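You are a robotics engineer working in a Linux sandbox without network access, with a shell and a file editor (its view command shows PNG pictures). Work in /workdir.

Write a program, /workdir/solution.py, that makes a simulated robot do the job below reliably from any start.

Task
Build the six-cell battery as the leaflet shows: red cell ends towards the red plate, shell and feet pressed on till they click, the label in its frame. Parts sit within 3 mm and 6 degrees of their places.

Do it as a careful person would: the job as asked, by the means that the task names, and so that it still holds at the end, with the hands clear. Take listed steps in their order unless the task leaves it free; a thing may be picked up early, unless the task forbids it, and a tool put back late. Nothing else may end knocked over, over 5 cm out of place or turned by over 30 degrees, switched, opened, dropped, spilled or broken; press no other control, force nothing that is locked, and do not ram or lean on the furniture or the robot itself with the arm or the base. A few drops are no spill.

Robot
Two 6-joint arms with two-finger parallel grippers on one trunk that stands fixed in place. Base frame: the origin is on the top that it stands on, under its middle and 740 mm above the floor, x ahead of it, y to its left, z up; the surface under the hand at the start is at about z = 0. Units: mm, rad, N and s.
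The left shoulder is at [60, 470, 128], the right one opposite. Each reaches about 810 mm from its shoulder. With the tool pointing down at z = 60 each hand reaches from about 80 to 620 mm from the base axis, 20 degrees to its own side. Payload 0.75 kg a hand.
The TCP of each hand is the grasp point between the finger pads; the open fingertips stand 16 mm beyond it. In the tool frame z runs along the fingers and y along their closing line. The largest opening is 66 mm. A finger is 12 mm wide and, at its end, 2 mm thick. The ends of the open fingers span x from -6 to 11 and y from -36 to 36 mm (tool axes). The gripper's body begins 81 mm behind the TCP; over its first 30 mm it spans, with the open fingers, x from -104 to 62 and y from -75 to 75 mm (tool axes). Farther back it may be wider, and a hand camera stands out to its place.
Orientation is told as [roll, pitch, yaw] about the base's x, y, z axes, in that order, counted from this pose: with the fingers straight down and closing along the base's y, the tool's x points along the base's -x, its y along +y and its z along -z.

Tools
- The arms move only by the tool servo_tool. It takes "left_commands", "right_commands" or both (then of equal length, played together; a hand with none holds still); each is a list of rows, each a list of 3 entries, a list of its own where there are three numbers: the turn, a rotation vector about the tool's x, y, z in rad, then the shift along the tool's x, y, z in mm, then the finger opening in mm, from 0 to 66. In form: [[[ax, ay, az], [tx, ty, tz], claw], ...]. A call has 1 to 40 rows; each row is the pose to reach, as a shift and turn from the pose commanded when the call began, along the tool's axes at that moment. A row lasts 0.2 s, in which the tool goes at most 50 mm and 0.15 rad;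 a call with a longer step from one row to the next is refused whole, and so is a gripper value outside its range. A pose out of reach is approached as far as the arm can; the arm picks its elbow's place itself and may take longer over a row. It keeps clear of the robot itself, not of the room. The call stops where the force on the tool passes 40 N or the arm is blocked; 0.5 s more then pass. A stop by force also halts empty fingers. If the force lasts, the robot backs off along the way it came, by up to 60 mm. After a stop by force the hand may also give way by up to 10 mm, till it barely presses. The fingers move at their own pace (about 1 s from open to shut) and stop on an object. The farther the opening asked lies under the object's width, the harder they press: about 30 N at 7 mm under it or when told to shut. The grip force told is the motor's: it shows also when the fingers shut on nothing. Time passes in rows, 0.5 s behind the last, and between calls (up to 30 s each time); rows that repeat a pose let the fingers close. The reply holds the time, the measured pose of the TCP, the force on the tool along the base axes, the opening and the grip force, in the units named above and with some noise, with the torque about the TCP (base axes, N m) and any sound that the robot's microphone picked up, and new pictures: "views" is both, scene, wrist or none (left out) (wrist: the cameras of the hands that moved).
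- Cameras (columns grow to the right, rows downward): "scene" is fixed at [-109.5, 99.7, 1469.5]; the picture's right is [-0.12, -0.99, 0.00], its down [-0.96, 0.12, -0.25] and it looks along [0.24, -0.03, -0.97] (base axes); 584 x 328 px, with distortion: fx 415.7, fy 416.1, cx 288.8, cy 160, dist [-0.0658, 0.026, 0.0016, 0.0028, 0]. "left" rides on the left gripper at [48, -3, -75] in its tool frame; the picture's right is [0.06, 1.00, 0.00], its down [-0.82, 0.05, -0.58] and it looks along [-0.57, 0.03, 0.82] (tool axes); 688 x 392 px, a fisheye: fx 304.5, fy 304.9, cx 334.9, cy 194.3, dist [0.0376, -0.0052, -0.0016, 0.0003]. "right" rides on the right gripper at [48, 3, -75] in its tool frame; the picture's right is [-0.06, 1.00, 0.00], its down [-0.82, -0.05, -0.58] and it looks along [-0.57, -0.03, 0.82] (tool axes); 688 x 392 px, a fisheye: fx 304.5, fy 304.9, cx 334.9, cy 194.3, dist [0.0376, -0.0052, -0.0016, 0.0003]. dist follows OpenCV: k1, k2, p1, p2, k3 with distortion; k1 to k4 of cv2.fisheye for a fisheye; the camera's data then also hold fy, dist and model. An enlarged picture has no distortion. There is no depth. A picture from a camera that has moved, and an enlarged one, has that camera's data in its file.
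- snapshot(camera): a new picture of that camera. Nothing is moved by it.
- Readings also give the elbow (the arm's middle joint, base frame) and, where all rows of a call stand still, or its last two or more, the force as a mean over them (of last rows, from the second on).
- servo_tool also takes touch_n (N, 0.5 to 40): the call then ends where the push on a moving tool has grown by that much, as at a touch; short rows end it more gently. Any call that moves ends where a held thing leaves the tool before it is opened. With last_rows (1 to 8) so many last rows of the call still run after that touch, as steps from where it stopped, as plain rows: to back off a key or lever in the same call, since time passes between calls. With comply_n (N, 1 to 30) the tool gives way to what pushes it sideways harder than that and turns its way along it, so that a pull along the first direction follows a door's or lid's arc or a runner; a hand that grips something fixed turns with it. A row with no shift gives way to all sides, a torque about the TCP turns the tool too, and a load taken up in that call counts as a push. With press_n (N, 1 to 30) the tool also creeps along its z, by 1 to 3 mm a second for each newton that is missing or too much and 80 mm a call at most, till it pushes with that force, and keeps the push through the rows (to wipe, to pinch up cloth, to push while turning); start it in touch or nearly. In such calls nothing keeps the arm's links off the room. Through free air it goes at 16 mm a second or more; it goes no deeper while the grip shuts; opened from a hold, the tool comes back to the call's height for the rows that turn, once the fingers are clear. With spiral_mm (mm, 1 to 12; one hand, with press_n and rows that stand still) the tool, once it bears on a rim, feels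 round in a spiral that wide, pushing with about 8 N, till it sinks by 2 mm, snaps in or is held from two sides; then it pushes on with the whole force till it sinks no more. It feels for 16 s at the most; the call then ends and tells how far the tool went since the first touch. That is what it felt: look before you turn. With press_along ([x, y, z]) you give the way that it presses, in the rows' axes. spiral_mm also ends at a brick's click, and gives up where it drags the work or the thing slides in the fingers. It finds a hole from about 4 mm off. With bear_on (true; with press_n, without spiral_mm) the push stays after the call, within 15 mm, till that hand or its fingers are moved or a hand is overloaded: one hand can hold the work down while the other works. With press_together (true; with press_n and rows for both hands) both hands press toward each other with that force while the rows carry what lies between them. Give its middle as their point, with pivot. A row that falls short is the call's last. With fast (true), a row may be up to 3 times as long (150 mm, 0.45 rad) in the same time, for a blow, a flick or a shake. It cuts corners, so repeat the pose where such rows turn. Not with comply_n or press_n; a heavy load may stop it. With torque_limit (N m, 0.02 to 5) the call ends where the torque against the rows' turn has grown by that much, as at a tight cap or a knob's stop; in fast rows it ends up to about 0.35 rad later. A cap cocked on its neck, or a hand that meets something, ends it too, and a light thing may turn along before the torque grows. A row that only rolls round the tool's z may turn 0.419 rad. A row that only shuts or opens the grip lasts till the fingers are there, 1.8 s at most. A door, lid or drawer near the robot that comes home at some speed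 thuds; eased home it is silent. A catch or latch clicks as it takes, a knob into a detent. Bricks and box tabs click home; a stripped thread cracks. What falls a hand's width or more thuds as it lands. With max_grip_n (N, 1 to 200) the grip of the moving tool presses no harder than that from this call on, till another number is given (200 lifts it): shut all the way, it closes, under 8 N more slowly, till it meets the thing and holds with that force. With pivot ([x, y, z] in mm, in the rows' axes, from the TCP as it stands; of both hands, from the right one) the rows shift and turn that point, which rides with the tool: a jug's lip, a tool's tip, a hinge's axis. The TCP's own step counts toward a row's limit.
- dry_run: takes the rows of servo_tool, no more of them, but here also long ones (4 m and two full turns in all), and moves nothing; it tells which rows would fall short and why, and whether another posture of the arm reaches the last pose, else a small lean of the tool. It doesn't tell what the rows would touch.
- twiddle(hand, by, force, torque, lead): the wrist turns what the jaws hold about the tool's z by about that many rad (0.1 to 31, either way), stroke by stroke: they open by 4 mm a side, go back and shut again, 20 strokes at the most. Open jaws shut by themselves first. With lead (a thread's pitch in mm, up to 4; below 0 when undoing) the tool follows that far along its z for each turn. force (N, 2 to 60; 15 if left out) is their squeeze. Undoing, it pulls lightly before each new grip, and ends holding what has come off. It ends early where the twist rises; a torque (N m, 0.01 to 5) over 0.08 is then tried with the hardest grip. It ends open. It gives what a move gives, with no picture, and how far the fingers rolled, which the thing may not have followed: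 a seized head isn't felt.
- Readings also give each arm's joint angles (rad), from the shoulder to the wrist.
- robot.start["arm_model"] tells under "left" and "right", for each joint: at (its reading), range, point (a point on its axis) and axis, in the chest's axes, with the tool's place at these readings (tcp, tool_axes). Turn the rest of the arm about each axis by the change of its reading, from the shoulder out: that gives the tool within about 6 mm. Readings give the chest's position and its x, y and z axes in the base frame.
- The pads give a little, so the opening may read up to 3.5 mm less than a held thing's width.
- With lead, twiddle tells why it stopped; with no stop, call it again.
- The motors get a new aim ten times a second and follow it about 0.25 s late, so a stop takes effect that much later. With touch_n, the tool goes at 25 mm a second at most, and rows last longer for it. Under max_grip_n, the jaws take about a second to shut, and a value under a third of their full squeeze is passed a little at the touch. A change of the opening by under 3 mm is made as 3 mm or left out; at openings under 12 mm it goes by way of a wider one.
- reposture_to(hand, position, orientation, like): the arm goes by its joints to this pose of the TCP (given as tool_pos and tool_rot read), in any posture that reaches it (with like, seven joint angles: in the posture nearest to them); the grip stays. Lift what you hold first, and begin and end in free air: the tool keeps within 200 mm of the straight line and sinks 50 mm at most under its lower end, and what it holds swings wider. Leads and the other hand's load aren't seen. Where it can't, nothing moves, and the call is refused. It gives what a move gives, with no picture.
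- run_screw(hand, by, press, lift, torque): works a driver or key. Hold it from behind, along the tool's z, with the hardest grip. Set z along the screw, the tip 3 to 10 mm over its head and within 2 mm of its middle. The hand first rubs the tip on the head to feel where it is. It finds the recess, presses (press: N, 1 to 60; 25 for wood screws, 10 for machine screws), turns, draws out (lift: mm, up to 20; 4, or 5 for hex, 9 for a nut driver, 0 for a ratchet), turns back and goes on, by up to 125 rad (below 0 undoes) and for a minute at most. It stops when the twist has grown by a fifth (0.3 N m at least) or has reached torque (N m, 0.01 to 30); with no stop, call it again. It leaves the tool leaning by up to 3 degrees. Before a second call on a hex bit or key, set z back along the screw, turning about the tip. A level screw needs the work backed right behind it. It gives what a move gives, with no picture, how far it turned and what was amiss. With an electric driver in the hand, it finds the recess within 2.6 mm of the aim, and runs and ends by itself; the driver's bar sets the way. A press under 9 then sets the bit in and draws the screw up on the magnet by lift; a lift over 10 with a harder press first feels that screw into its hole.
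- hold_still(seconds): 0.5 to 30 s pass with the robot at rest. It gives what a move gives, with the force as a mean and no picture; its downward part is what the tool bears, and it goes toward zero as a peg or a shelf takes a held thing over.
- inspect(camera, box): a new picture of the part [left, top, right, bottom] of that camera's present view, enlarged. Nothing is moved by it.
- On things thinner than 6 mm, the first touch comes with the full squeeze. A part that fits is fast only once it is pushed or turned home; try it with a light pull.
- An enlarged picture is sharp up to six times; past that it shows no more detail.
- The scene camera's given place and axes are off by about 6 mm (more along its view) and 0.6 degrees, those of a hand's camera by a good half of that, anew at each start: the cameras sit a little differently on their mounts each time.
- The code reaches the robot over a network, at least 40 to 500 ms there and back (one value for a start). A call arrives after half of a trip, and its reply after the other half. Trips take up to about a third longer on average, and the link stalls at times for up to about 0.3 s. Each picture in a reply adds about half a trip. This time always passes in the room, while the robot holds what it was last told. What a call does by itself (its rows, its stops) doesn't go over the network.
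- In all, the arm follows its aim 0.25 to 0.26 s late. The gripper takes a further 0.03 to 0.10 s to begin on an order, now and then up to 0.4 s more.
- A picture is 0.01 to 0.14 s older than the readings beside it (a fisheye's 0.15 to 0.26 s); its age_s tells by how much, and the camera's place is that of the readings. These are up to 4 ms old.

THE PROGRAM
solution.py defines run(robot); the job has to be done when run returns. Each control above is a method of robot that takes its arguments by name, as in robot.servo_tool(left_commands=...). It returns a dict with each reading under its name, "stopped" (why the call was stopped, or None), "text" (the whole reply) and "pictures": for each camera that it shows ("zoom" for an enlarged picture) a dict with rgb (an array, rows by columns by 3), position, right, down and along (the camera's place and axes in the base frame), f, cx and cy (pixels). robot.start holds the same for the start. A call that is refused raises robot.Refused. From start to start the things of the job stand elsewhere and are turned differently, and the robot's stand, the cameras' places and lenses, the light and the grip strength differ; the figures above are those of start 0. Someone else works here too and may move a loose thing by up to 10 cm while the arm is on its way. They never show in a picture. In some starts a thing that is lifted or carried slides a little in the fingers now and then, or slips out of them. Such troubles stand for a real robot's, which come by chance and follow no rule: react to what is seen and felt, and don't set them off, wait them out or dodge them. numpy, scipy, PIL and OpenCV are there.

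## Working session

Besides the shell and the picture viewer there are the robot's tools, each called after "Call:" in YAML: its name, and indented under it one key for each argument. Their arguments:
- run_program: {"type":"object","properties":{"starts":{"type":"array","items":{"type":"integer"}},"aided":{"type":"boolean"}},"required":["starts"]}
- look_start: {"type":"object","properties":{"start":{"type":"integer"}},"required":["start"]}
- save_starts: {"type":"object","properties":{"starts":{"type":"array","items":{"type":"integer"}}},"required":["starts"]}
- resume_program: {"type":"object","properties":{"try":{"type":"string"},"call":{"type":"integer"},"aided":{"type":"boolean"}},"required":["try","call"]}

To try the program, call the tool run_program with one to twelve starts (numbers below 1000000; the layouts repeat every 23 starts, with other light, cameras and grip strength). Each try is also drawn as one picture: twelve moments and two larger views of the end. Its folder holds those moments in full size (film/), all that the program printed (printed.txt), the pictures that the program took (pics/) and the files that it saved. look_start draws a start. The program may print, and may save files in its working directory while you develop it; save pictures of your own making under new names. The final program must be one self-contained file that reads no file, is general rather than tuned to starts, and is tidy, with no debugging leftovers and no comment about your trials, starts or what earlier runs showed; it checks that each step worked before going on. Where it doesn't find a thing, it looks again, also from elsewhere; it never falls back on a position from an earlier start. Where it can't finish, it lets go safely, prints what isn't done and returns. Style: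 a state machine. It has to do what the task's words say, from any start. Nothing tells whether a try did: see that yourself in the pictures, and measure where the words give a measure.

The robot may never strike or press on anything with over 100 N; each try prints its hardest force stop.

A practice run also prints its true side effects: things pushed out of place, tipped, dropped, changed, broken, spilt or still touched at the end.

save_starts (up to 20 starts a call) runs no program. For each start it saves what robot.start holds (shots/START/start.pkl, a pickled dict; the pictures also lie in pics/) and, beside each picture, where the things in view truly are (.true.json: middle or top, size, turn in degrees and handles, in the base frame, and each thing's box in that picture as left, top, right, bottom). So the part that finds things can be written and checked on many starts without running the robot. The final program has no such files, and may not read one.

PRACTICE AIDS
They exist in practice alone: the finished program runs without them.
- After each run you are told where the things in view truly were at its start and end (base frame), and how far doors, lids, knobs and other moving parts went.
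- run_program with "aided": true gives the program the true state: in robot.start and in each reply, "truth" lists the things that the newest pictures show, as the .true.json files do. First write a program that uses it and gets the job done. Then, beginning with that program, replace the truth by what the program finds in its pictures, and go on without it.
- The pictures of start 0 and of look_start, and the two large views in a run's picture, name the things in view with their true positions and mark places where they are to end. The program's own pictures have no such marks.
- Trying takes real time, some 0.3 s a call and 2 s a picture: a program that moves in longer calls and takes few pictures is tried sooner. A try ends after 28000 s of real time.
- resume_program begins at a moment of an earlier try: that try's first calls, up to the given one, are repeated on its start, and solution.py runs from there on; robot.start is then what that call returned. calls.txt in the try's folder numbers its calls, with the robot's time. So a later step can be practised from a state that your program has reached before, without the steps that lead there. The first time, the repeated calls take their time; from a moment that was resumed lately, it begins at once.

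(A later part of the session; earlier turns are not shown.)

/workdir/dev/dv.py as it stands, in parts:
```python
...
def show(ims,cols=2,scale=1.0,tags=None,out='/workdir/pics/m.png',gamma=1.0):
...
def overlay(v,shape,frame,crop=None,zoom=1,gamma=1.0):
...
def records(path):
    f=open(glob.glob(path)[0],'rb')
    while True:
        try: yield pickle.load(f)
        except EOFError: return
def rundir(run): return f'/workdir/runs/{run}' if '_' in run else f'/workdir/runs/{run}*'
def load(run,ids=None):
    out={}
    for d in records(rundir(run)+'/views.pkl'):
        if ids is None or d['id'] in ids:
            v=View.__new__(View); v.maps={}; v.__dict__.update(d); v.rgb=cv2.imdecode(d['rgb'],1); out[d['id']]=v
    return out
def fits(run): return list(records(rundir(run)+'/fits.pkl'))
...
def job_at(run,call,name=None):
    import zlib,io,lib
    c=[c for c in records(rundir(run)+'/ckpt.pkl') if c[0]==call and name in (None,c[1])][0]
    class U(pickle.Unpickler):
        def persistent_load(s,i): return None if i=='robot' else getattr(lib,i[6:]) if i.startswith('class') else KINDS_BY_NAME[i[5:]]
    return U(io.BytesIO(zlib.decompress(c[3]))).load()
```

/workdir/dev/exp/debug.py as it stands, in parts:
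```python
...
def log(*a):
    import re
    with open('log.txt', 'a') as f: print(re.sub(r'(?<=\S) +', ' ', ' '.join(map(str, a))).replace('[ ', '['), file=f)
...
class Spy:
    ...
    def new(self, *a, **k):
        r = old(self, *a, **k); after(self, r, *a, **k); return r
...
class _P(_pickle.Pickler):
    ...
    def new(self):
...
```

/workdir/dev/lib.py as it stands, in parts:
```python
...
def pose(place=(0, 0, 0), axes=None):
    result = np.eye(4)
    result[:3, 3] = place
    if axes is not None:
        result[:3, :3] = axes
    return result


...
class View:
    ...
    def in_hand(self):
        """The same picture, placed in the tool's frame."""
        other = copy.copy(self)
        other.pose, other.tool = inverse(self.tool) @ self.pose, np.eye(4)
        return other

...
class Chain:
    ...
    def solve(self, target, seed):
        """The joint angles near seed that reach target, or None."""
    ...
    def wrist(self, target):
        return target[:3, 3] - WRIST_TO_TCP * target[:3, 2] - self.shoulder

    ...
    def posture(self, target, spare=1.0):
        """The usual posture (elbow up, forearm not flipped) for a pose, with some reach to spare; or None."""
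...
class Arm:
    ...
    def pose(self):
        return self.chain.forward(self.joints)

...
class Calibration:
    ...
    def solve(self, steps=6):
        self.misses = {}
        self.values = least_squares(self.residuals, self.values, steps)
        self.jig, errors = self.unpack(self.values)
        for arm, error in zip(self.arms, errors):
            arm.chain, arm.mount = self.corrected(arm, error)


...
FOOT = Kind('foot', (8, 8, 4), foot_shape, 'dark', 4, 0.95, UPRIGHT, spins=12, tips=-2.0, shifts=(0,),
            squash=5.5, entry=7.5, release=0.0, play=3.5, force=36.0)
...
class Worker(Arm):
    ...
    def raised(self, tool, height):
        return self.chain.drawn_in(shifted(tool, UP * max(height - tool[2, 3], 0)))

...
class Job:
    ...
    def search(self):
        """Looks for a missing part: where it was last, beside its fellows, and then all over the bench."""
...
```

```bash
cd /workdir; cat dev/sv.py | head -40; python3 dev/sv.py 034_start31 "[120,121,125]" 0.6 3; cp pics/m.png pics/a.png; python3 dev/sv.py 034_start35 "[121,122,126]" 0.6 3; cp pics/m.png pics/b.png; python3 -c "
from PIL import Image
a=Image.open('pics/a.png');b=Image.open('pics/b.png')
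c=Image.new('RGB',(max(a.width,b.width),a.height+b.height));c.paste(a,(0,0));c.paste(b,(0,a.height));c.save('pics/m.png')"
```

```text
# sv.py RUN "[view ids]" scale cols [raw]: views with the last fit made on them
from dv import *
I=list(eval(sys.argv[2])); sc=float(sys.argv[3]) if len(sys.argv)>3 else .45; cols=int(sys.argv[4]) if len(sys.argv)>4 else 4
V=load(sys.argv[1],I); F=fits(sys.argv[1]) if len(sys.argv)<6 else []; ims=[]
for i in I:
    f=[f for f in F if i in f['ids']]; v=V[i]
    ims.append(overlay(v.in_hand() if f[-1]['hand'] else v,KINDS_BY_NAME[f[-1]['kind']].shape,f[-1]['pose'],gamma=.8) if f else v.rgb)
show(ims,cols,sc,['%d %s'%(i,V[i].tag) for i in I])
```

View /workdir/pics/m.png

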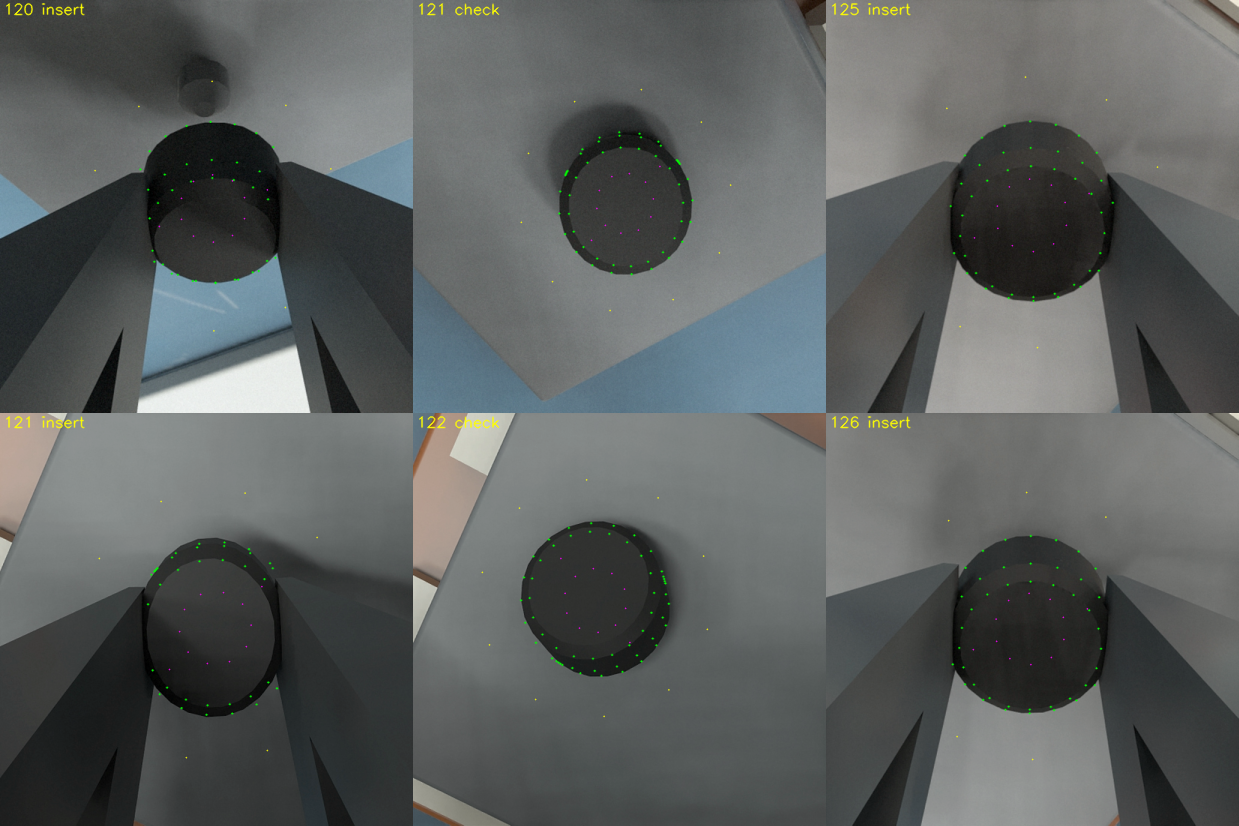

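```bash
cd /workdir; for r in runs/02[6-9]_* runs/034_*; do [ -f $r/log.txt ] && awk -v r=$r '/^#/{st=$4" "$5} st=="fetch foot"&&/plan /{p=$2" "$(NF-2)} st=="fetch foot"&&/grip . 0 ->/{printf "%s %s w=%s", r, p, $NF} st=="insert foot"&&/fit measure_load/{printf " ml=%s", $4} st=="insert foot"&&/descend/{printf " %s %s %s",$2,$3,$4} st=="check foot"&&/fit check/{print " tilt", $NF} /missed the foot/{print " MISSED"}' $r/log.txt; done; sed -n 348,385p runs/034_start34/log.txt | cut -c1-200
```

```text
runs/027_start17 right 0.30 w=12.3 ml=0.78 ml=0.82 [0.8 1.7 1. tilt 0
runs/027_start17 left 0.00 w=14.6 ml=1.15 ml=1.14 [1.1 -1. 1.6] tilt 0
runs/027_start17 right 0.00 w=12.5 ml=1.08 ml=1.09 [0.3 1.3 1.9] tilt 0
runs/027_start21 right 0.00 w=12.2 ml=0.85 ml=0.89 [0.3 0.3 0.6] tilt 0
runs/027_start21 right 0.00 w=11.9 ml=1.12 ml=1.15 [0.7 1.2 1.8] tilt 0
runs/027_start6 right 0.00 w=12.5 ml=0.86 ml=0.88 [0.4 0.9 1.2] tilt 0
runs/027_start6 right 0.30 w=12.7 ml=1.24 ml=1.25 [0.3 0.4 0.7] tilt 0
runs/029_start25 right 0.30 w=12.3 ml=1.05 ml=1.05 [0.7 1.1 1.3] tilt 0
runs/029_start25 right 0.00 w=12.3 ml=1.09 ml=1.09 [0.9 1.5 1.1] tilt 0
runs/029_start28 right 0.00 w=12.0 ml=0.82 ml=0.84 [0.4 1.3 0.8] tilt 0
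runs/029_start28 right 0.00 w=12.0 ml=1.12 ml=1.12 [0.6 0.8 0.3] tilt 0
runs/034_start30 left 0.00 w=12.2 ml=0.92 ml=0.93 [0.7 -1.4 1.6] tilt 0
runs/034_start30 right 0.00 w=12.2 ml=1.12 ml=1.13 [0.6 1.4 1.5] tilt 0
runs/034_start31 right 0.42 w=12.6 ml=0.72 ml=0.86 [0.1 1.2 0.7] tilt 25
runs/034_start31 left 0.00 w=14.7 ml=1.10 ml=1.10 [0.7 -1.1 1.3] tilt 0
runs/034_start31 right 0.00 w=12.9 ml=1.04 ml=1.04 [1. 1. 0.2] tilt 0
runs/034_start34 left 0.30 w=12.4 ml=1.11 ml=1.11 [0.5 -0. 0.9] tilt 0
runs/034_start34 right roll w=0.0 MISSED
runs/034_start34 right roll w=12.3runs/034_start34 left 0.00 w=12.4 ml=1.10 ml=1.11 [0.7 -1.1 1.5] tilt 0
runs/034_start35 right 0.30 w=12.3 ml=0.83 ml=0.85 [1.5 3.8 1.9] tilt 26
runs/034_start35 left 0.00 w=14.4 ml=1.10 ml=1.12 [0.9 -1.1 1.9] tilt 0
runs/034_start35 right 0.00 w=12.6 ml=1.04 ml=1.05 [0.7 0.8 0.7] tilt 0
runs/034_start36 left 0.00 w=12.6 ml=0.88 ml=0.94 [0.7 -1.1 0.8] tilt 0
runs/034_start36 right 0.00 w=12.6 ml=1.03 ml=1.04 [0.5 0.6 0.8] tilt 0
runs/034_start49 right 0.00 w=12.4 ml=1.12 ml=1.12 [-0. 0.4 0.6] tilt 0
runs/034_start49 right 0.00 w=12.7 ml=1.11 ml=1.11 [0.8 1.5 1.3] tilt 0
#814 t1530 cpu88 search foot [90. 0.5]
    parts label 1.24 (475 108), foot 1.10 (550 -20) | leaflet True
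#858 t1624 cpu93 fetch foot [90. 0.5]
    plan right 15.1 at [550.5 -20.9 6.1] hold [0. 0. 0.1] lean 0.55 roll 0.00 relay
    fit locate v[167] 1.31 (0.81 1.00) moved [0.9 0.4 -1.5 -0.2 0.4 0. ] vs truth [1.5 -0.3 0.6] tilt 0
    plan right 14.9 at [549.5 -21.3 4.6] hold [0. 0. 0.1] lean 0.55 roll 0.00 relay
    fit fetch v[167, 168] 1.06 (0.57 1.00) moved [0.1 -0.2 1.4 -2.2 -0.7 -1.8] each ['1.14', '1.01'] vs truth [1.4 -0.1 2. ] tilt 0
    grip r 25.0 -> 25.3
    settle r [0.4 0.4 0.9 0.2 -0.2 0.2] #867
    settle r [0. 0.7 2.5 0.1 0. 0.1] #872
    grip r 0 -> 0.0
    grip r 25.0 -> 25.1
  !! Trouble('the fingers missed the foot') <- fetch take
#874 t1658 cpu95 recover foot [90. 0.5]
    grip r 33.1 -> 33.0
#876 t1662 cpu95 fetch foot [90. 0.5]
    plan right 11.9 at [549.4 -21.1 6. ] hold [0. 0. -0.4] lean 0.42 roll 0.00 
    fit locate v[169] 1.19 (0.76 0.88) moved [0.1 0. -1.8 -0.3 -0.5 -0.1] vs truth [1.2 -0.6 1.2] tilt 0
    plan right 18.9 at [552.2 -17.6 5.2] hold [0. 0. 0.1] lean 0.55 roll 0.00 relay
    fit fetch v[169, 170] 0.97 (0.51 0.94) moved [-0.1 0.1 1.1 1. 0.5 0. ] each ['1.12', '0.83'] vs truth [1. -0.6 2.3] tilt 0
    grip r 25.0 -> 25.3
    settle r [0.4 0.7 0.3 0.2 -0.1 0.2] #885
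    settle r [-0. 0.3 -0. 0.3 0. -0.1] #889
    grip r 0 -> 12.3
#891 t1697 cpu97 relay foot [90. 0.5]
    fit measure_load v[171] 1.09 (0.61 0.96) moved [0.3 0.2 0.3 -0. 0.1 0. ]
    fit measure_load v[171] 1.09 (0.61 0.96) moved [0.3 0.2 0.3 -0. 0.1 0. ]
    settle r [0.1 -0.1 -0.2 -0. -0.1 0. ] #896
    descend [-0.7 -2. 0.4] F [-0.8 -1.8 -0.5] #898
    grip r 28.4 -> 28.3
#900 t1715 cpu98 fetch foot [90. 0.5]
    plan left 0.2 at [109.2 27.8 3.6] hold [0. 0. -2.] lean 0.00 roll 0.00 
    fit locate v[172] 1.27 (0.78 0.97) moved [0.2 0. -1. -0.9 0.5 0. ] vs truth [2.1 -1.2 -1.4] tilt 0
    plan left 0.7 at [109.1 27.8 2.6] hold [0. 0. -2.] lean 0.00 roll 0.00 
    fit fetch v[172, 173] 1.14 (0.65 0.99) moved [0.1 0.2 1.3 0.1 0.3 0. ] each ['1.19', '1.10'] vs truth [1.9 -1.4 -0.1] tilt 0
    grip l 25.0 -> 25.2
    settle l [-0.1 -0. -1. 0. -0.1 -0.2] #910
    settle l [0.7 0.5 -0.5 0. -0.1 0.1] #912
```

```bash
cd /workdir; cat > dev/t60.py <<'E'
from dv import *
import re
ims=[];names=[]
for run in sys.argv[1:]:
    st=None; seen=[]
    for line in open('/workdir/runs/%s/log.txt'%run):
        if line.startswith('#'): st=' '.join(line.split()[3:5])
        m=re.search(r'fit measure_load v\[(\d+)\] (\S+)',line)
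        if m and st=='insert foot' and int(m.group(1)) not in [s[0] for s in seen]: seen.append((int(m.group(1)),m.group(2)))
    V=load(run,[s[0] for s in seen]); F=fits(run)
    for i,s in seen:
        f=[f for f in F if i in f['ids']][0]; v=V[i]
        ims.append(overlay(v.in_hand(),FOOT.shape,f['pose'],gamma=.8)); names.append('%s %d %s w%.1f'%(run[-3:],i,s,v.width))
show(ims,4,.45,names)
E
python3 dev/t60.py 034_start30 034_start36 034_start49 029_start28
```

```text
(no output)
```

View /workdir/pics/m.png

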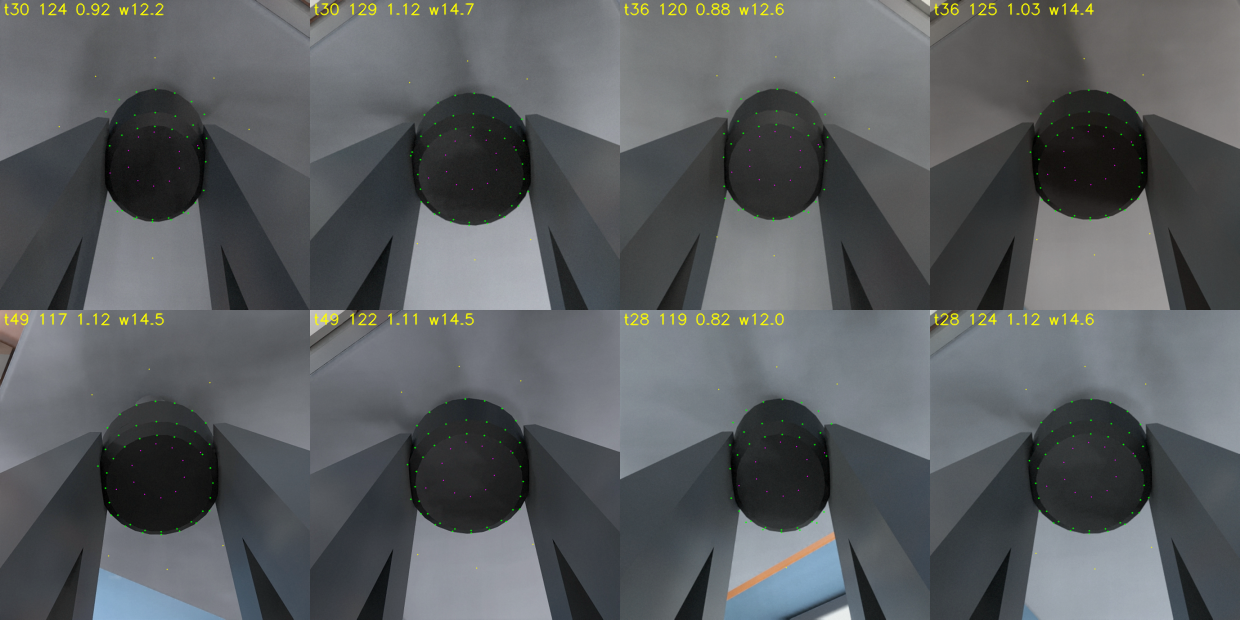

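```bash
cd /workdir; cat dev/dv.py; sed -n 400,440p runs/034_start34/log.txt | cut -c1-200; cat dev/build.sh; ls dev/*.py | tr '\n' ' '
```

```text
import sys,glob,pickle; sys.path.insert(0,'/workdir/dev')
from lib import *
np.set_printoptions(precision=2,suppress=True,linewidth=200)
def views(run):
    f=open(glob.glob(f'/workdir/runs/{run}/views.pkl' if '_' in run else f'/workdir/runs/{run}*/views.pkl')[0],'rb'); out=[]
    while True:
        try: d=pickle.load(f)
        except EOFError: break
        v=View.__new__(View); v.cast=np.zeros(2); v.maps={}; v.__dict__.update(d); v.height=max(v.read[2,3],100); v.rgb=cv2.imdecode(d['rgb'],1); out.append(v)
    for side in ('left','right'):
        C=[]
        for v in out:
            if v.side==side and v.tag=='cal':
                P=apply(v.jig,grid((-80,-70,-60,-10,0,10,60,70,80),LANES,(10,))); m=v.sees(P)
                if m.sum()>3: C.append(np.median(lookup(v.smooth(),v.project(P[m])),0))
        if C:
            l=np.log(np.median(C,0)+8)
            for v in out:
                if v.side==side: v.cast=l[[0,2]]-l[1]
    return out
def show(ims,cols=2,scale=1.0,tags=None,out='/workdir/pics/m.png',gamma=1.0):
    ims=[cv2.resize(np.ascontiguousarray(i),None,fx=scale,fy=scale,interpolation=cv2.INTER_CUBIC if scale>1 else cv2.INTER_AREA) for i in ims]
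    ims=[np.dstack([i]*3) if i.ndim==2 else i for i in ims]
    if gamma!=1: ims=[(255*(i/255.)**gamma).astype(np.uint8) for i in ims]
    h=max(i.shape[0] for i in ims); w=max(i.shape[1] for i in ims); rows=(len(ims)+cols-1)//cols
    W=np.zeros((h*rows,w*cols,3),np.uint8)
    for k,i in enumerate(ims):
        i=i.copy()
        if tags: cv2.putText(i,str(tags[k]),(3,14),0,0.5,(255,255,0),1,cv2.LINE_AA)
        W[(k//cols)*h:(k//cols)*h+i.shape[0],(k%cols)*w:(k%cols)*w+i.shape[1]]=i
    cv2.imwrite(out,W[...,::-1])
def ortho(v,frame,xr,yr,res=0.1,grid=5,gamma=1.0):
    """picture of the plane z=0 of frame; x to the right, y up"""
    xs=np.arange(xr[0],xr[1],res); ys=np.arange(yr[1],yr[0],-res)
    X,Y=np.meshgrid(xs,ys); u=v.project(apply(frame,np.dstack([X,Y,0*X]))).astype(np.float32)
    im=cv2.remap(v.rgb,u[...,0],u[...,1],cv2.INTER_CUBIC)
    im=(255*(im/255.)**gamma).astype(np.uint8)
    if grid:
        o=im.copy()
        for x in np.arange(np.ceil(xr[0]/grid)*grid,xr[1],grid):
            c=int(round((x-xr[0])/res)); cv2.line(o,(c,0),(c,im.shape[0]),(0,255,0),1)
        for y in np.arange(np.ceil(yr[0]/grid)*grid,yr[1],grid):
            c=int(round((yr[1]-y)/res)); cv2.line(o,(0,c),(im.shape[1],c),(0,255,0),1)
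        im=cv2.addWeighted(im,.8,o,.2,0)
        g=grid*(2 if grid/res<40 else 1)
        for x in np.arange(np.ceil(xr[0]/g)*g,xr[1],g): cv2.putText(im,'%g'%x,(int((x-xr[0])/res)-8,im.shape[0]-4),0,0.4,(255,255,0),1,cv2.LINE_AA)
        for y in np.arange(np.ceil(yr[0]/g)*g,yr[1],g): cv2.putText(im,'%g'%y,(1,int((yr[1]-y)/res)+4),0,0.4,(255,255,0),1,cv2.LINE_AA)
    return im
def plane(origin,x,y):
    x=np.array(x,float); y=np.array(y,float)
    return pose(origin,np.array([x,y,np.cross(x,y)]).T)
def refit(v):
    """turn a zoom so that the marks fall in place"""
    P=apply(v.jig,MARKS); u=v.project(P); im=v.rgb.astype(np.float32); obs=[]
    for k,(p,q) in enumerate(zip(P,u)):
        r=int(5.5*v.focal[0]/np.linalg.norm(p-v.pose[:3,3]))
        x,y=int(q[0]),int(q[1])
        if min(x,y)<r or max(x,y)>687-r: continue
        w=im[y-r:y+r,x-r:x+r]; s=w[...,0]-w[...,1] if k<6 else w.mean(2)
        s=s-np.median(s); m=s>0.5*np.percentile(s,99.5)
        n,l,st,c=cv2.connectedComponentsWithStats(m.astype(np.uint8))
        j=1+np.argmin(np.linalg.norm(c[1:]-r,axis=1)+1000*(st[1:,4]<30))
        obs.append((p,c[j]+[x-r,y-r]))
    P=np.array([o[0] for o in obs]); U=np.array([o[1] for o in obs]); T=v.pose
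    x=least_squares(lambda x:((v.project(P,T@nudge(x*[.5,.5,.5,.002,.002,.002]))-U).ravel()/0.5,x),np.zeros(6))
    v.pose=T@nudge(x*[.5,.5,.5,.002,.002,.002]); return len(obs),x,(v.project(P)-U).std()
def overlay(v,shape,frame,crop=None,zoom=1,gamma=1.0):
    im=(255*(v.rgb/255.)**gamma).astype(np.uint8); e,sp,_=outline(shape,v,frame); u=v.project(apply(frame,e[:,:3])) if len(e) else np.zeros((0,2)); o=np.zeros(2)
    if crop:
        c=v.project(frame[:3,3]); M=np.array([[zoom,0,crop*zoom-c[0]*zoom],[0,zoom,crop*zoom-c[1]*zoom]]); im=cv2.warpAffine(im,M,(2*crop*zoom,)*2,flags=cv2.INTER_CUBIC); f=lambda u:u*zoom+M[:,2]
    else: f=lambda u:u; im=im.copy()
    for p in f(u): cv2.circle(im,(int(p[0]*8),int(p[1]*8)),10,(0,255,0),-1,cv2.LINE_AA,3)
    for n,P,w in sp:
        for p in f(v.project(apply(frame,P))): cv2.circle(im,(int(p[0]),int(p[1])),1,(255,0,255) if w>0 else (255,255,0),-1)
    return im
class Fake:
    def __init__(s,n): s.start=pickle.load(open(f'/workdir/shots/{n}/start.pkl','rb'))
KINDS_BY_NAME={k.name:k for k in (CELL,BLACK_PLATE,WHITE_PLATE,RED_PLATE,BOARD,CONNECTOR,FOOT,SHELL,LABEL)}
def records(path):
    f=open(glob.glob(path)[0],'rb')
    while True:
        try: yield pickle.load(f)
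        except EOFError: return
def rundir(run): return f'/workdir/runs/{run}' if '_' in run else f'/workdir/runs/{run}*'
def load(run,ids=None):
    out={}
    for d in records(rundir(run)+'/views.pkl'):
        if ids is None or d['id'] in ids:
            v=View.__new__(View); v.maps={}; v.__dict__.update(d); v.rgb=cv2.imdecode(d['rgb'],1); out[d['id']]=v
    return out
def fits(run): return list(records(rundir(run)+'/fits.pkl'))
def six(T): return np.r_[T[:3, 3], np.degrees(rotation_vector(T[:3, :3]))]
def job_at(run,call,name=None):
    import zlib,io,lib
    c=[c for c in records(rundir(run)+'/ckpt.pkl') if c[0]==call and name in (None,c[1])][0]
    class U(pickle.Unpickler):
        def persistent_load(s,i): return None if i=='robot' else getattr(lib,i[6:]) if i.startswith('class') else KINDS_BY_NAME[i[5:]]
    return U(io.BytesIO(zlib.decompress(c[3]))).load()
    push 12 [0.8 0.7 1.2] F [0. -0.9 13.4] #943
      #944 servo_tool: heard: snap
    push 16 [0.9 1.3 0.3] F [2.6 -5.6 18. ] #944
#945 t1798 cpu102 take_label label [0. 0.5]
    fit locate v[177] 1.11 (0.78 0.64) moved [-0.2 0.3 0.3 0.8 -0.1 0.1] vs truth [1.4 -0.8 0.9] tilt 0
    grip l 32 -> 31.9
    fit take_label v[178] 1.26 (0.76 1.00) moved [-1.3 0.2 -0.6 -0.1 -0.1 0.1] vs truth [0.1 -0.5 0.3] tilt 0
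    settle l [0.6 0.6 0.2 0. 0.2 0.4] #953
    settle l [-0.3 0.2 -0.7 0.1 0.1 0.1] #954
    grip l 0 -> 0.0
  !! Trouble('a pose is out of reach of the left arm') <- take_label rise move line
#960 t1834 cpu102 recover label [0. 0.5]
#960 t1834 cpu103 bring_label label [0. 0.5]
    fit approach v[180] 0.80 (0.57 0.48) moved [-2. -0.6 -0.3 0. 0. 0. ] vs truth [0.9 1. -2.8] tilt 0
    flap measure_hold v181 1.25 (0.76 0.98) [0.7 -1.3 1. -0. -0.1 -0.1]
    flap measure_hold v181 1.25 (0.76 0.98) [0.7 -1.3 1. -0. -0.2 -0.1]
    flap measure_hold v182 1.26 (0.76 1.00) [-0. -0.1 0.1 -0. -0.1 -0. ]
    flap measure_hold v182 1.26 (0.76 1.00) [-0. -0.1 0.1 -0. -0.1 -0. ]
#970 t1864 cpu104 lay_label label [0. 0.5]
    settle l [-0. 0.1 0. -0. 0.1 -0. ] #977
    flap measure_end v183 1.23 (0.73 1.00) [-1.3 -0.1 0.1 -0.1 0.5 0.2]
    settle l [0.2 0. -0.1 -0.1 0.1 -0. ] #981
    flap measure_end v184 1.25 (0.75 1.00) [0.1 0.1 0.1 -0. -0.9 -0.2]
    settle l [-0.2 0.5 -0.1 0.3 0. 0. ] #985
    settle l [-0. 0. -0.3 0.1 -0.2 -0.1] #987
    settle l [-0.5 0.3 -0.6 0.1 0. -0.1] #989
    flap measure_end v185 1.24 (0.74 1.00) [-0.8 0.1 0.2 0. 1. 0.1]
    grip r 0 -> 0.0
    settle r [0.3 -0.4 0.9 -0.5 0. -0.1] #994
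    descend [1.1 0.7 2.5] F [-1.2 -3. 9.7] #1001
    push 8 [0.2 -0.6 2.6] F [3.6 7.2 10.7] #1002
    grip l 13 -> 13.0
#1009 t1937 cpu105 smooth_label label [0. 0.5]
    flap smooth_label v186 1.23 (0.74 1.00) [0.1 -0.3 0.4 0. 0.1 -0. ]
    grip l 0 -> 0.0
    settle l [-0.2 0.5 0.1 0.2 0.1 -0.6] #1016
    descend [0.2 -0.6 0.8] F [0.8 0.4 13.4] #1023
    push 8 [0.2 -0.5 0.8] F [0.8 -0.2 11.5] #1024
    settle l [0.6 -0.2 0.5 -0.2 0.1 -0. ] #1029
    descend [0.3 -0.4 0.8] F [0. 1.8 13.4] #1037
    push 8 [0.1 0.1 0.9] F [0.4 -0.1 8.2] #1038
#!/bin/bash
# build.sh            -> final program
# build.sh d [files] [RUNDIR:CALL[:state]] [-e 'python']  -> with debug harness
cd /workdir
python3 - "$@" <<'PY'
import sys,glob,pickle,base64
parts=[open(f).read().strip('\n') for f in sorted(glob.glob('dev/src/*.py'))]
lib='\n\n\n'.join(parts)+'\n'
open('dev/lib.py','w').write(lib)
args=sys.argv[1:]
if args:
    lib+='\n\n'+open('dev/exp/debug.py').read()
    args=args[1:]
    while args:
        f=args.pop(0)
        if f=='-e': lib+='\n'+args.pop(0)+'\n'
        elif ':' in f:
            run,call,*name=f.split(':'); g=open(glob.glob(f'runs/{run}*/ckpt.pkl')[0],'rb'); C=[]
            while True:
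                try: C.append(pickle.load(g))
                except EOFError: break
            c=[c for c in C if c[0]==int(call) and (not name or c[1]==name[0])][0]; print('resume at',c[:3])
            lib+='\nRESUME = %r\n'%base64.b64encode(pickle.dumps(c)).decode()
        else: lib+='\n\n'+open(f).read()
open('solution.py','w').write(lib)
PY
python3 -m py_compile solution.py && wc -l solution.py
dev/base0.py dev/cam0.py dev/dv.py dev/kin0.py dev/lib.py dev/mont.py dev/rep.py dev/sub.py dev/sv.py dev/t1.py dev/t10.py dev/t11.py dev/t12.py dev/t13.py dev/t14.py dev/t15.py dev/t16.py dev/t17.py dev/t18.py dev/t19.py dev/t2.py dev/t20.py dev/t21.py dev/t22.py dev/t23.py dev/t24.py dev/t25.py dev/t3.py dev/t30.py dev/t31.py dev/t32.py dev/t33.py dev/t34.py dev/t35.py dev/t36.py dev/t37.py dev/t38.py dev/t39.py dev/t4.py dev/t40.py dev/t41.py dev/t5.py dev/t50.py dev/t51.py dev/t52.py dev/t53.py dev/t54.py dev/t55.py dev/t6.py dev/t60.py dev/t7.py dev/t8.py dev/t9.py 
```

```bash
cd /workdir; cat > dev/t61.py <<'E'
from dv import *
for run in ['034_start34','034_start35','034_start36','034_start30','034_start31','034_start49','029_start25','029_start28']:
    C=[c for c in records(rundir(run)+'/ckpt.pkl') if c[1]=='bring_label']
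    j=job_at(run,C[0][0],'bring_label'); a=j.arm
    print(run,a.side,a.pose[:3,3],a.pose[:3,2],'joints',a.joints,'wrist',np.linalg.norm(a.chain.wrist(a.pose)).round(),np.hypot(*a.chain.wrist(a.pose)[:2]).round())
    t=a.raised(a.pose,a.pose[2,3]+35); print('   up',a.chain.solve(t,a.joints),a.chain.posture(t,0))
print(a.chain.limits.T)
E
python3 dev/t61.py; cat dev/src/40_bench.py
```

```text
034_start34 left [396.37 114.95 156.74] [ 0.88 -0.03 -0.47] joints [ 1.15  0.23  1.89 -1.33  0.94 -2.87] wrist 404.0 384.0
   up [ 1.15  0.17  1.84 -1.26  0.97 -2.99] None
034_start35 left [321.02  -5.94 157.86] [ 0.88 -0.06 -0.47] joints [ 1.39  0.49  1.47 -1.17  1.11 -2.93] wrist 487.0 471.0
   up [ 1.39  0.45  1.42 -1.13  1.15 -3.02] None
034_start36 left [397.92  59.24 157.68] [ 0.86  0.18 -0.48] joints [ 1.22  0.5   1.44 -1.17  1.27 -2.88] wrist 493.0 476.0
   up [ 1.22  0.46  1.39 -1.14  1.31 -2.97] None
034_start30 left [295.07  12.86 191.5 ] [ 0.88 -0.03 -0.47] joints [ 1.43  0.39  1.51 -1.13  1.28 -2.95] wrist 481.0 454.0
   up [ 1.43  0.36  1.44 -1.1   1.33 -3.04] None
034_start31 right [314.05 -41.78 191.88] [ 0.86 -0.15 -0.48] joints [ 1.39  0.41  1.46 -1.08  1.39 -2.95] wrist 491.0 464.0
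   up [ 1.39  0.38  1.39 -1.07  1.43 -3.04] None
034_start49 right [338.54 -54.65 197.  ] [ 0.85 -0.22 -0.48] joints [ 1.33  0.44  1.4  -1.06  1.49 -2.83] wrist 498.0 471.0
   up [ 1.33  0.41  1.33 -1.06  1.54 -2.92] [ 1.33  0.41  1.33 -1.06  1.54 -2.92]
029_start25 right [358.89 -33.9  195.5 ] [ 0.88  0.08 -0.48] joints [ 1.31  0.34  1.58 -1.2   1.05 -2.93] wrist 468.0 439.0
   up [ 1.31  0.3   1.51 -1.15  1.09 -3.04] None
029_start28 right [ 383.48 -144.56  192.07] [ 0.88  0.06 -0.47] joints [ 1.1   0.07  1.98 -1.27  0.95 -2.91] wrist 382.0 347.0
   up [ 1.1   0.02  1.91 -1.19  0.98 -3.04] None
[[-3.05 -1.82  0.03 -3.05 -1.83 -3.05]
 [ 3.05  1.22  3.11  3.05  2.2   3.05]]
# --------------------------------------------------------------------------- what stands on the bench

DISPENSER_TOP = 75.0
SHELL_TOP = 31.0
CARRY = 72.0


class Part:
    def __init__(self, kind, frame, score):
        self.kind, self.pose, self.score, self.seat = kind, frame, score, None
        self.failures = []  # the arms that have failed to take it, each with its tool's pose

    @property
    def place(self):
        return self.pose[:3, 3]

    @property
    def toppled(self):
        return abs(self.pose[2, 2]) < 0.55

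    def box(self):
        return Box(self.pose, self.kind.half, 1.0)

    def wariness(self, arm, tool):
        """The cost of taking it in a way that is like one that has failed."""
        return sum(4 + 10 * ramp(0.3 - angle_between(tool, tried), 0.3) for other, tried in self.failures if other is arm)


class Seat:
    """A part's place in the battery, in the jig's frame."""

    def __init__(self, step, kind, x, y, z, yaw=0.0):
        self.step, self.kind, self.pose = step, kind, flat_pose(x, y, z, yaw)
        self.part, self.pressed = None, False


def leaflet_seats():
    """The seats in the leaflet's order."""
    plates = zip((BLACK_PLATE, WHITE_PLATE, WHITE_PLATE, RED_PLATE), (-105, -35, 35, 105))
    return ([Seat(2, kind, x, -4.0, 19, np.pi / 2) for kind, x in plates]
            + [Seat(3, BOARD, -30, 22.25, 19), Seat(3, CONNECTOR, 70, 22.25, 19)]
            + [Seat(4, CELL, bay, lane, 19) for bay in BAYS[::-1] for lane in LANES[::-1]]
            + [Seat(5, SHELL, 0, 0.45, SHELL_TOP - 7.5)]
            + [Seat(6, FOOT, x, 0.45, SHELL_TOP + 4) for x in (-90, 90)]
            + [Seat(7, LABEL, 0, 0.45, SHELL_TOP)])


class Box:
    """Something to keep away from by a margin."""

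    def __init__(self, frame, half, margin):
        self.place, self.inverse, self.half, self.margin = frame[:3, 3], inverse(frame), np.array(half, float), margin

    def clearance(self, points):
        outside = np.abs(apply(self.inverse, points)) - self.half
        return np.linalg.norm(np.maximum(outside, 0), axis=-1) + np.minimum(outside.max(-1), 0) - self.margin


FINGER_SKIN = np.array([(x, y, TIP[2] - up) for up in (0, 3, 6, 10, 15, 22, 30, 38, 45, 52, 60, 75)
                        for x in np.linspace(-2 - 0.36 * up, 8 + 0.19 * up, 4) for y in (0.1 * up, 1.5 + 0.46 * up)])
HAND_SKIN = np.vstack([grid((-40, -6, 28), np.linspace(-78, 78, 9), (-75, -105)), grid((38, 62), (-22, 0, 22), (-72, -100)),
                       grid((-120, -90, -60), (-25, 0, 25), (-94, -145)), grid((-35, 35), (-35, 35), (-160, -200, -235))])


def hand_points(tool, width):
    """Points on the skin of the hand; those of the fingers come first."""
    finger = FINGER_SKIN + (0, width / 2, 0)
    return apply(tool, np.vstack([finger, finger * (1, -1, 1), HAND_SKIN]))


def hand_boxes(tool):
    """The fingers, the rail, the cameras and the wrist of a hand."""
    return [Box(tool @ pose(middle), half, 5) for middle, half in (((0, 0, -30), (20, 30, 46)), ((-6, 0, -90), (34, 78, 15)),
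                                                                   ((-29, 0, -110), (91, 25, 38)), ((0, 0, -190), (35, 35, 45)))]


class Bench:
    """The parts, the seats and all that the hands must keep clear of."""

    CELLS = grid(np.arange(-100, 760, 5), np.arange(-700, 700, 5), (0,)).reshape(172, 280, 3)

    def __init__(self):
        self.jig, self.parts, self.seats = None, [], leaflet_seats()
        self.walls, self.snags = [], []
        self.bare, self.top = np.zeros(self.CELLS.shape[:2], np.float32), None
        self.fixtures = {'trunk': Box(pose(), (0, 0, 600), 42), 'flange': Box(pose(), (48, 48, 16), 3)}

    def note_arm(self, arm):
        foot = pose(arm.chain.shoulder * (1, 1, 0))
        self.fixtures[arm.side + ' plate'] = Box(foot, (92, 92, 20), 5)
        self.fixtures[arm.side + ' base'] = Box(foot, (0, 0, 135), 118)

    def goal(self, seat):
        return self.jig @ seat.pose

    def seated(self, seat, frame):
        """The pose of its seat, if a part at that pose lies in it; else None."""
        ends = grid((-seat.kind.half[0], seat.kind.half[0]), (0,), (0,) if seat.kind is CELL else (0, seat.kind.half[2]))
        goals = (self.goal(seat) @ spin for spin in seat.kind.spins)
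        return next((goal for goal in goals if np.abs(apply(goal, ends) - apply(frame, ends)).max() < 2.8), None)

    def loose(self, kind):
        return [part for part in self.parts if part.kind is kind and part.seat is None]

    def open_seats(self, kind):
        return [seat for seat in self.seats if seat.kind is kind and seat.part is None]

    def is_fitted(self, kind, place):
        return any(part.seat and part.kind is kind and np.linalg.norm((part.place - place)[:2]) < 9 for part in self.parts)

    def in_jig(self, place):
        return (np.abs(apply(inverse(self.jig), place)[:2]) < (128, 45)).all()

    def may_lie(self, place):
        """Whether a part could lie loose there."""
        return self.top.clearance(place) < 0 and all(box.clearance(place) + box.margin > 3 for box in self.fixtures.values())

    def boxes(self, ignore=(), jig=True):
        boxes = list(self.fixtures.values()) + self.walls + self.snags + [part.box() for part in self.parts if part not in ignore]
        if jig and self.jig is not None:
            boxes += [Box(self.jig, (112, 29, 22), 1), Box(self.jig, (126, 43, 14), 1)]
        return boxes

    def clearance(self, tool, width, boxes, load=None):
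        """The least room that the hand, and the points of its load, have at that pose."""
        points = hand_points(tool, width)
        room = min(points[:, 2].min() + 2, points[2 * len(FINGER_SKIN):, 2].min() - 12)
        points = points if load is None else np.vstack([points, apply(tool, load)])
        near = [box for box in boxes if box.clearance(tool[:3, 3]) < 260]
        return min([room] + [box.clearance(points).min() for box in near])

    def note_bare(self, view):
        """Marks where the picture shows the bare bench."""
        blue = view.sample('blue', view.project(self.CELLS), 0) * view.sees(self.CELLS)
        self.bare = np.maximum(self.bare, blue * (np.linalg.norm(self.CELLS - view.pose[:3, 3], axis=2) < 1.8 * view.height))

    def is_bare(self, points):
        return lookup(self.bare, ((points - self.CELLS[0, 0]) / 5)[..., 1::-1]) > 0.5

    def find_edges(self):
        """The bench's top is the box round the largest bare patch; the room's walls are behind it and on its right."""
        mask = cv2.morphologyEx((self.bare > 0.5).astype(np.uint8), cv2.MORPH_OPEN, disc(3))
        labels = cv2.connectedComponents(mask)[1]
        if not labels.any():
            raise Trouble('the bench is not seen')
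        points = self.CELLS[labels == 1 + np.bincount(labels.ravel())[1:].argmax()]
        self.top = Box(pose((points.max(0) + points.min(0)) / 2), np.ptp(points, axis=0) / 2 + 100 * UP, 0)
        self.walls = [Box(pose((points[:, 0].max() + 110, 0, 0)), (100, 900, 900), 0),
                      Box(pose((0, points[:, 1].min() - 150, 0)), (900, 100, 900), 0)]

    def find_leaflet(self, views):
        """The leaflet hides a long strip of the bench, with bare bench before it and at its ends."""
        hidden = grid((10, 50, 90), np.linspace(-200, 200, 21), (0,))
        bare = np.vstack([grid((-12,), np.linspace(-200, 200, 21), (0,)), grid((10, 30, 50, 70, 90), (-225, 225), (0,))])
        frames = np.array([flat_pose(x, y, 0, yaw) for x, y, yaw in grid(range(350, 650, 10), range(-460, 470, 10), (-0.2, 0, 0.2))])
        share = [self.is_bare(carried(frames, points)).mean(1) for points in (bare, hidden)]
        guess = frames[np.argmax(share[0] - 2 * share[1])]
        fit = Fit(leaflet_shape, views, guess, (6, 10, 2, 0.003, 0.03, 0.04)).run(600)
        if fit.lines > 0.3:
            self.fixtures['leaflet'] = Box(fit.pose @ LEAFLET_SHEET @ pose((5, 0, 0)), (5, 210, 149), 8)
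            self.fixtures['stand'] = Box(fit.pose @ pose((100, 0, 0)), (95, 210, 16), 3)
        return fit

    def note_dispenser(self, label):
        level = flat_pose(*label[:2, 3], 0, yaw_of(label))
        self.fixtures['dispenser'] = Box(level @ pose((36, 0, 0)), (54, 58, DISPENSER_TOP), 4)
        self.fixtures['peel bar'] = Box(level @ pose((-18, 0, 0)), (5, 50, DISPENSER_TOP), 1.5)
        self.fixtures['overhang'] = Box(level @ pose((-30, 0, 0)), (15, 19, DISPENSER_TOP + 1), 6)

    def note_snags(self, places):
        """Places where something unseen held up the fingertips."""
        self.snags += [Box(pose(place), (0, 0, 0), 3) for place in places]

    def overlapping(self, kind, frame):
        """The loose parts that lie where a part of that kind would at that pose."""
        box = Box(frame, kind.half, 3)
        return [part for part in self.parts if part.seat is None and (part.kind is LABEL) == (kind is LABEL)
                and (min(part.box().clearance(frame[:3, 3]) - 2, box.clearance(part.place)) < 0
                     or part.kind is kind and np.linalg.norm((part.place - frame[:3, 3])[:2]) < 13)]

    def note(self, kind, fit):
        """Takes in a sighting: a new part, or a better pose for a known one."""
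        others = self.overlapping(kind, fit.pose)
        if not any(part.score >= fit.score + 0.25 * (part.kind is not kind) for part in others):
            self.forget([part for part in others if fit.score > part.score + 0.25 * (part.kind is not kind)])
            self.parts.append(Part(kind, fit.pose, fit.score))

    def forget(self, parts):
        self.parts = [part for part in self.parts if part not in parts]
```

```bash
cd /workdir; cat dev/t24.py; cat dev/src/10_geometry.py | sed -n 1,104p
```

```text
# offline planning on the true layouts
from dv import *
import time
ALL=pickle.load(open('layouts.pkl','rb'))
W={'cell':CELL,'black':BLACK_PLATE,'white':WHITE_PLATE,'red':RED_PLATE,'protection':BOARD,'connector':CONNECTOR,'foot':FOOT,'upper':SHELL,'label':LABEL}
def jig_y(n): return (-100,-100,0,-50,-50,-100,-100,0,-50,-100,0,100,0,100,-100,0,100,0,-100,-100,100,-100,-100)[n]
def world(n):
    F=Fake(n); F.Refused=KeyError; J=Job(F); B=J.bench; y0=jig_y(n); B.jig=flat_pose(275,y0,0,-np.pi/2); B.bare[:]=(np.abs(B.CELLS[...,1]-y0)<650)&(B.CELLS[...,0]<700); B.find_edges()
    lf=flat_pose(480,357+y0,0,0); B.fixtures['leaflet']=Box(lf @ LEAFLET_SHEET @ pose((5, 0, 0)), (5, 210, 149), 8); B.fixtures['stand']=Box(lf @ pose((100, 0, 0)), (95, 210, 16), 3)
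    for t in ALL[n]:
        k=[W[w] for w in W if w in t['name'].split()]
        if not k: continue
        k=k[0]; P=flat_pose(*t['centre'],np.radians(t['yaw']+(90 if k in PLATES or k is LABEL else 0)))
        if k is BOARD and t['tilt']>45 and t['tilt']<135: P=P@pose(axes=rotation((np.pi/2,0,0)))
        if k is SHELL: P[2,3]-=2.5
        B.parts.append(Part(k,P,1.2))
        if k is LABEL: B.note_dispenser(P)
    B.bare[np.abs(B.CELLS[...,:2]-(305,y0+290)).max(-1)<125]=0; B.bare[np.abs(B.CELLS[...,:2]-(305,y0-300)).max(-1)<130]=0
    return J
if __name__=='__main__':
  for n in map(int,sys.argv[1:]):
    J=world(n); B=J.bench; out=[]; t=time.time()
    J.reviewed=True
    while J.choose()==J.fetch:
        p=J.part; s=''
        for k in range(4):
            PL=Planner(B,J.arms,p,J.seat); plan=PL.best(p.pose,J.arms)
            if plan.arm is None: s+='UNREACHABLE'; break
            lean=np.arccos(min(1,abs(plan.hold[2,2]))); roll=np.arccos(min(1,plan.turn[2,2])); room=B.clearance(p.pose@plan.turn@plan.hold,thickness(p.kind,plan.hold)+8,B.boxes([p]))
            s+=plan.arm.side[0]+('(%.0f l%.1f r%.1f room%.0f)'%(plan.cost,lean,roll,room) if (plan.cost%9>4.5 or room<0 or plan.cost>14) else '')
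            if p.toppled: s+='H'; break
            if plan.goal is not None:
                room=B.clearance(plan.goal@pose(p.kind.release*UP)@plan.hold,thickness(p.kind,plan.hold)+5,PL.round_seat); room=B.clearance(plan.goal@pose(p.kind.release*UP)@plan.hold,thickness(p.kind,plan.hold)+5,list(B.fixtures.values())); s+='[seat room %.0f s%.0f l%.1f least%.0f]'%(room,apply(plan.hold,TIP)[0],lean,PL.least) if room<0 or PL.least>4.5 else ''
                break
            f=PL.resting_place(plan.arm,plan.hold)
            if f is None: s+='NOSPOT'; break
            p.pose=f
        out.append(p.kind.name[:3]+':'+s); p.seat,J.seat.part,p.pose=J.seat,p,B.goal(J.seat)
    print(n,jig_y(n),' '.join(out),'%.0fs'%(time.time()-t))
"""Builds the six-cell battery with two soft arms and their hand cameras."""
import copy
from collections import namedtuple

import cv2
import numpy as np
from scipy.spatial import ConvexHull
from scipy.spatial.transform import Rotation

# --------------------------------------------------------------------------- geometry
# Poses are 4 x 4 matrices; lengths are in mm and angles in rad.

DOWN = np.diag([-1.0, 1.0, -1.0])
UP = np.array([0.0, 0.0, 1.0])


def rotation(vector):
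    return cv2.Rodrigues(np.asarray(vector, float))[0]


def rotation_vector(matrix):
    return Rotation.from_matrix(matrix).as_rotvec()


def pose(place=(0, 0, 0), axes=None):
    result = np.eye(4)
    result[:3, 3] = place
    if axes is not None:
        result[:3, :3] = axes
    return result


def flat_pose(x, y, z, yaw):
    return pose((x, y, z), rotation((0, 0, yaw)))


def tool_pose(place, yaw=0.0, pitch=0.0, roll=0.0):
    """The hand pointing down, leant by roll and pitch and then turned by yaw."""
    return pose(place, Rotation.from_euler('xyz', (roll, pitch, yaw)).as_matrix() @ DOWN)


def inverse(frame):
    return pose(-frame[:3, :3].T @ frame[:3, 3], frame[:3, :3].T)


def apply(frame, points):
    return np.asarray(points, float) @ frame[:3, :3].T + frame[:3, 3]


def nudge(six):
    """The pose of a shift (first three numbers) and a rotation vector (last three)."""
    return pose(six[:3], rotation(six[3:]))


def shifted(frame, shift):
    return pose(frame[:3, 3] + shift, frame[:3, :3])


def turned(frame, vector):
    """That pose, turned about its own origin by a rotation vector along the base's axes."""
    return pose(frame[:3, 3], rotation(vector) @ frame[:3, :3])


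def angle_between(frame, other):
    return np.arccos(np.clip((np.sum(frame[:3, :3] * other[:3, :3]) - 1) / 2, -1, 1))


def yaw_of(frame):
    return np.arctan2(frame[1, 0], frame[0, 0])


def wrap(angle):
    return (angle + np.pi) % (2 * np.pi) - np.pi


def unit(vector):
    vector = np.asarray(vector, float)
    return vector / np.maximum(np.linalg.norm(vector, axis=-1, keepdims=True), 1e-12)


def orthonormal(matrix):
    left, _, right = np.linalg.svd(matrix)
    return left @ right


def ramp(value, width):
    return np.clip(value / width, 0, 1)


def grid(xs, ys, zs):
    return np.stack(np.meshgrid(xs, ys, zs, indexing='ij'), -1).reshape(-1, 3).astype(float)


def least_squares(residuals, start, steps=6, delta=1e-4):
    """Gauss-Newton; residuals(x) gives the robust residuals first and the priors second."""
    x = np.array(start, float)
    for step in range(steps):
        data, prior = residuals(x)
        value = np.r_[data, prior]
        slope = np.array([(np.concatenate(residuals(x + delta * e)) - value) / delta for e in np.eye(len(x))]).T
        width = max(1.0, 30.0 / 3 ** step)
        weight = np.r_[1 / np.sqrt(1 + (data / width) ** 2), np.ones(len(prior))]
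        x -= np.linalg.lstsq(slope * weight[:, None], value * weight, rcond=None)[0]
    return x
```

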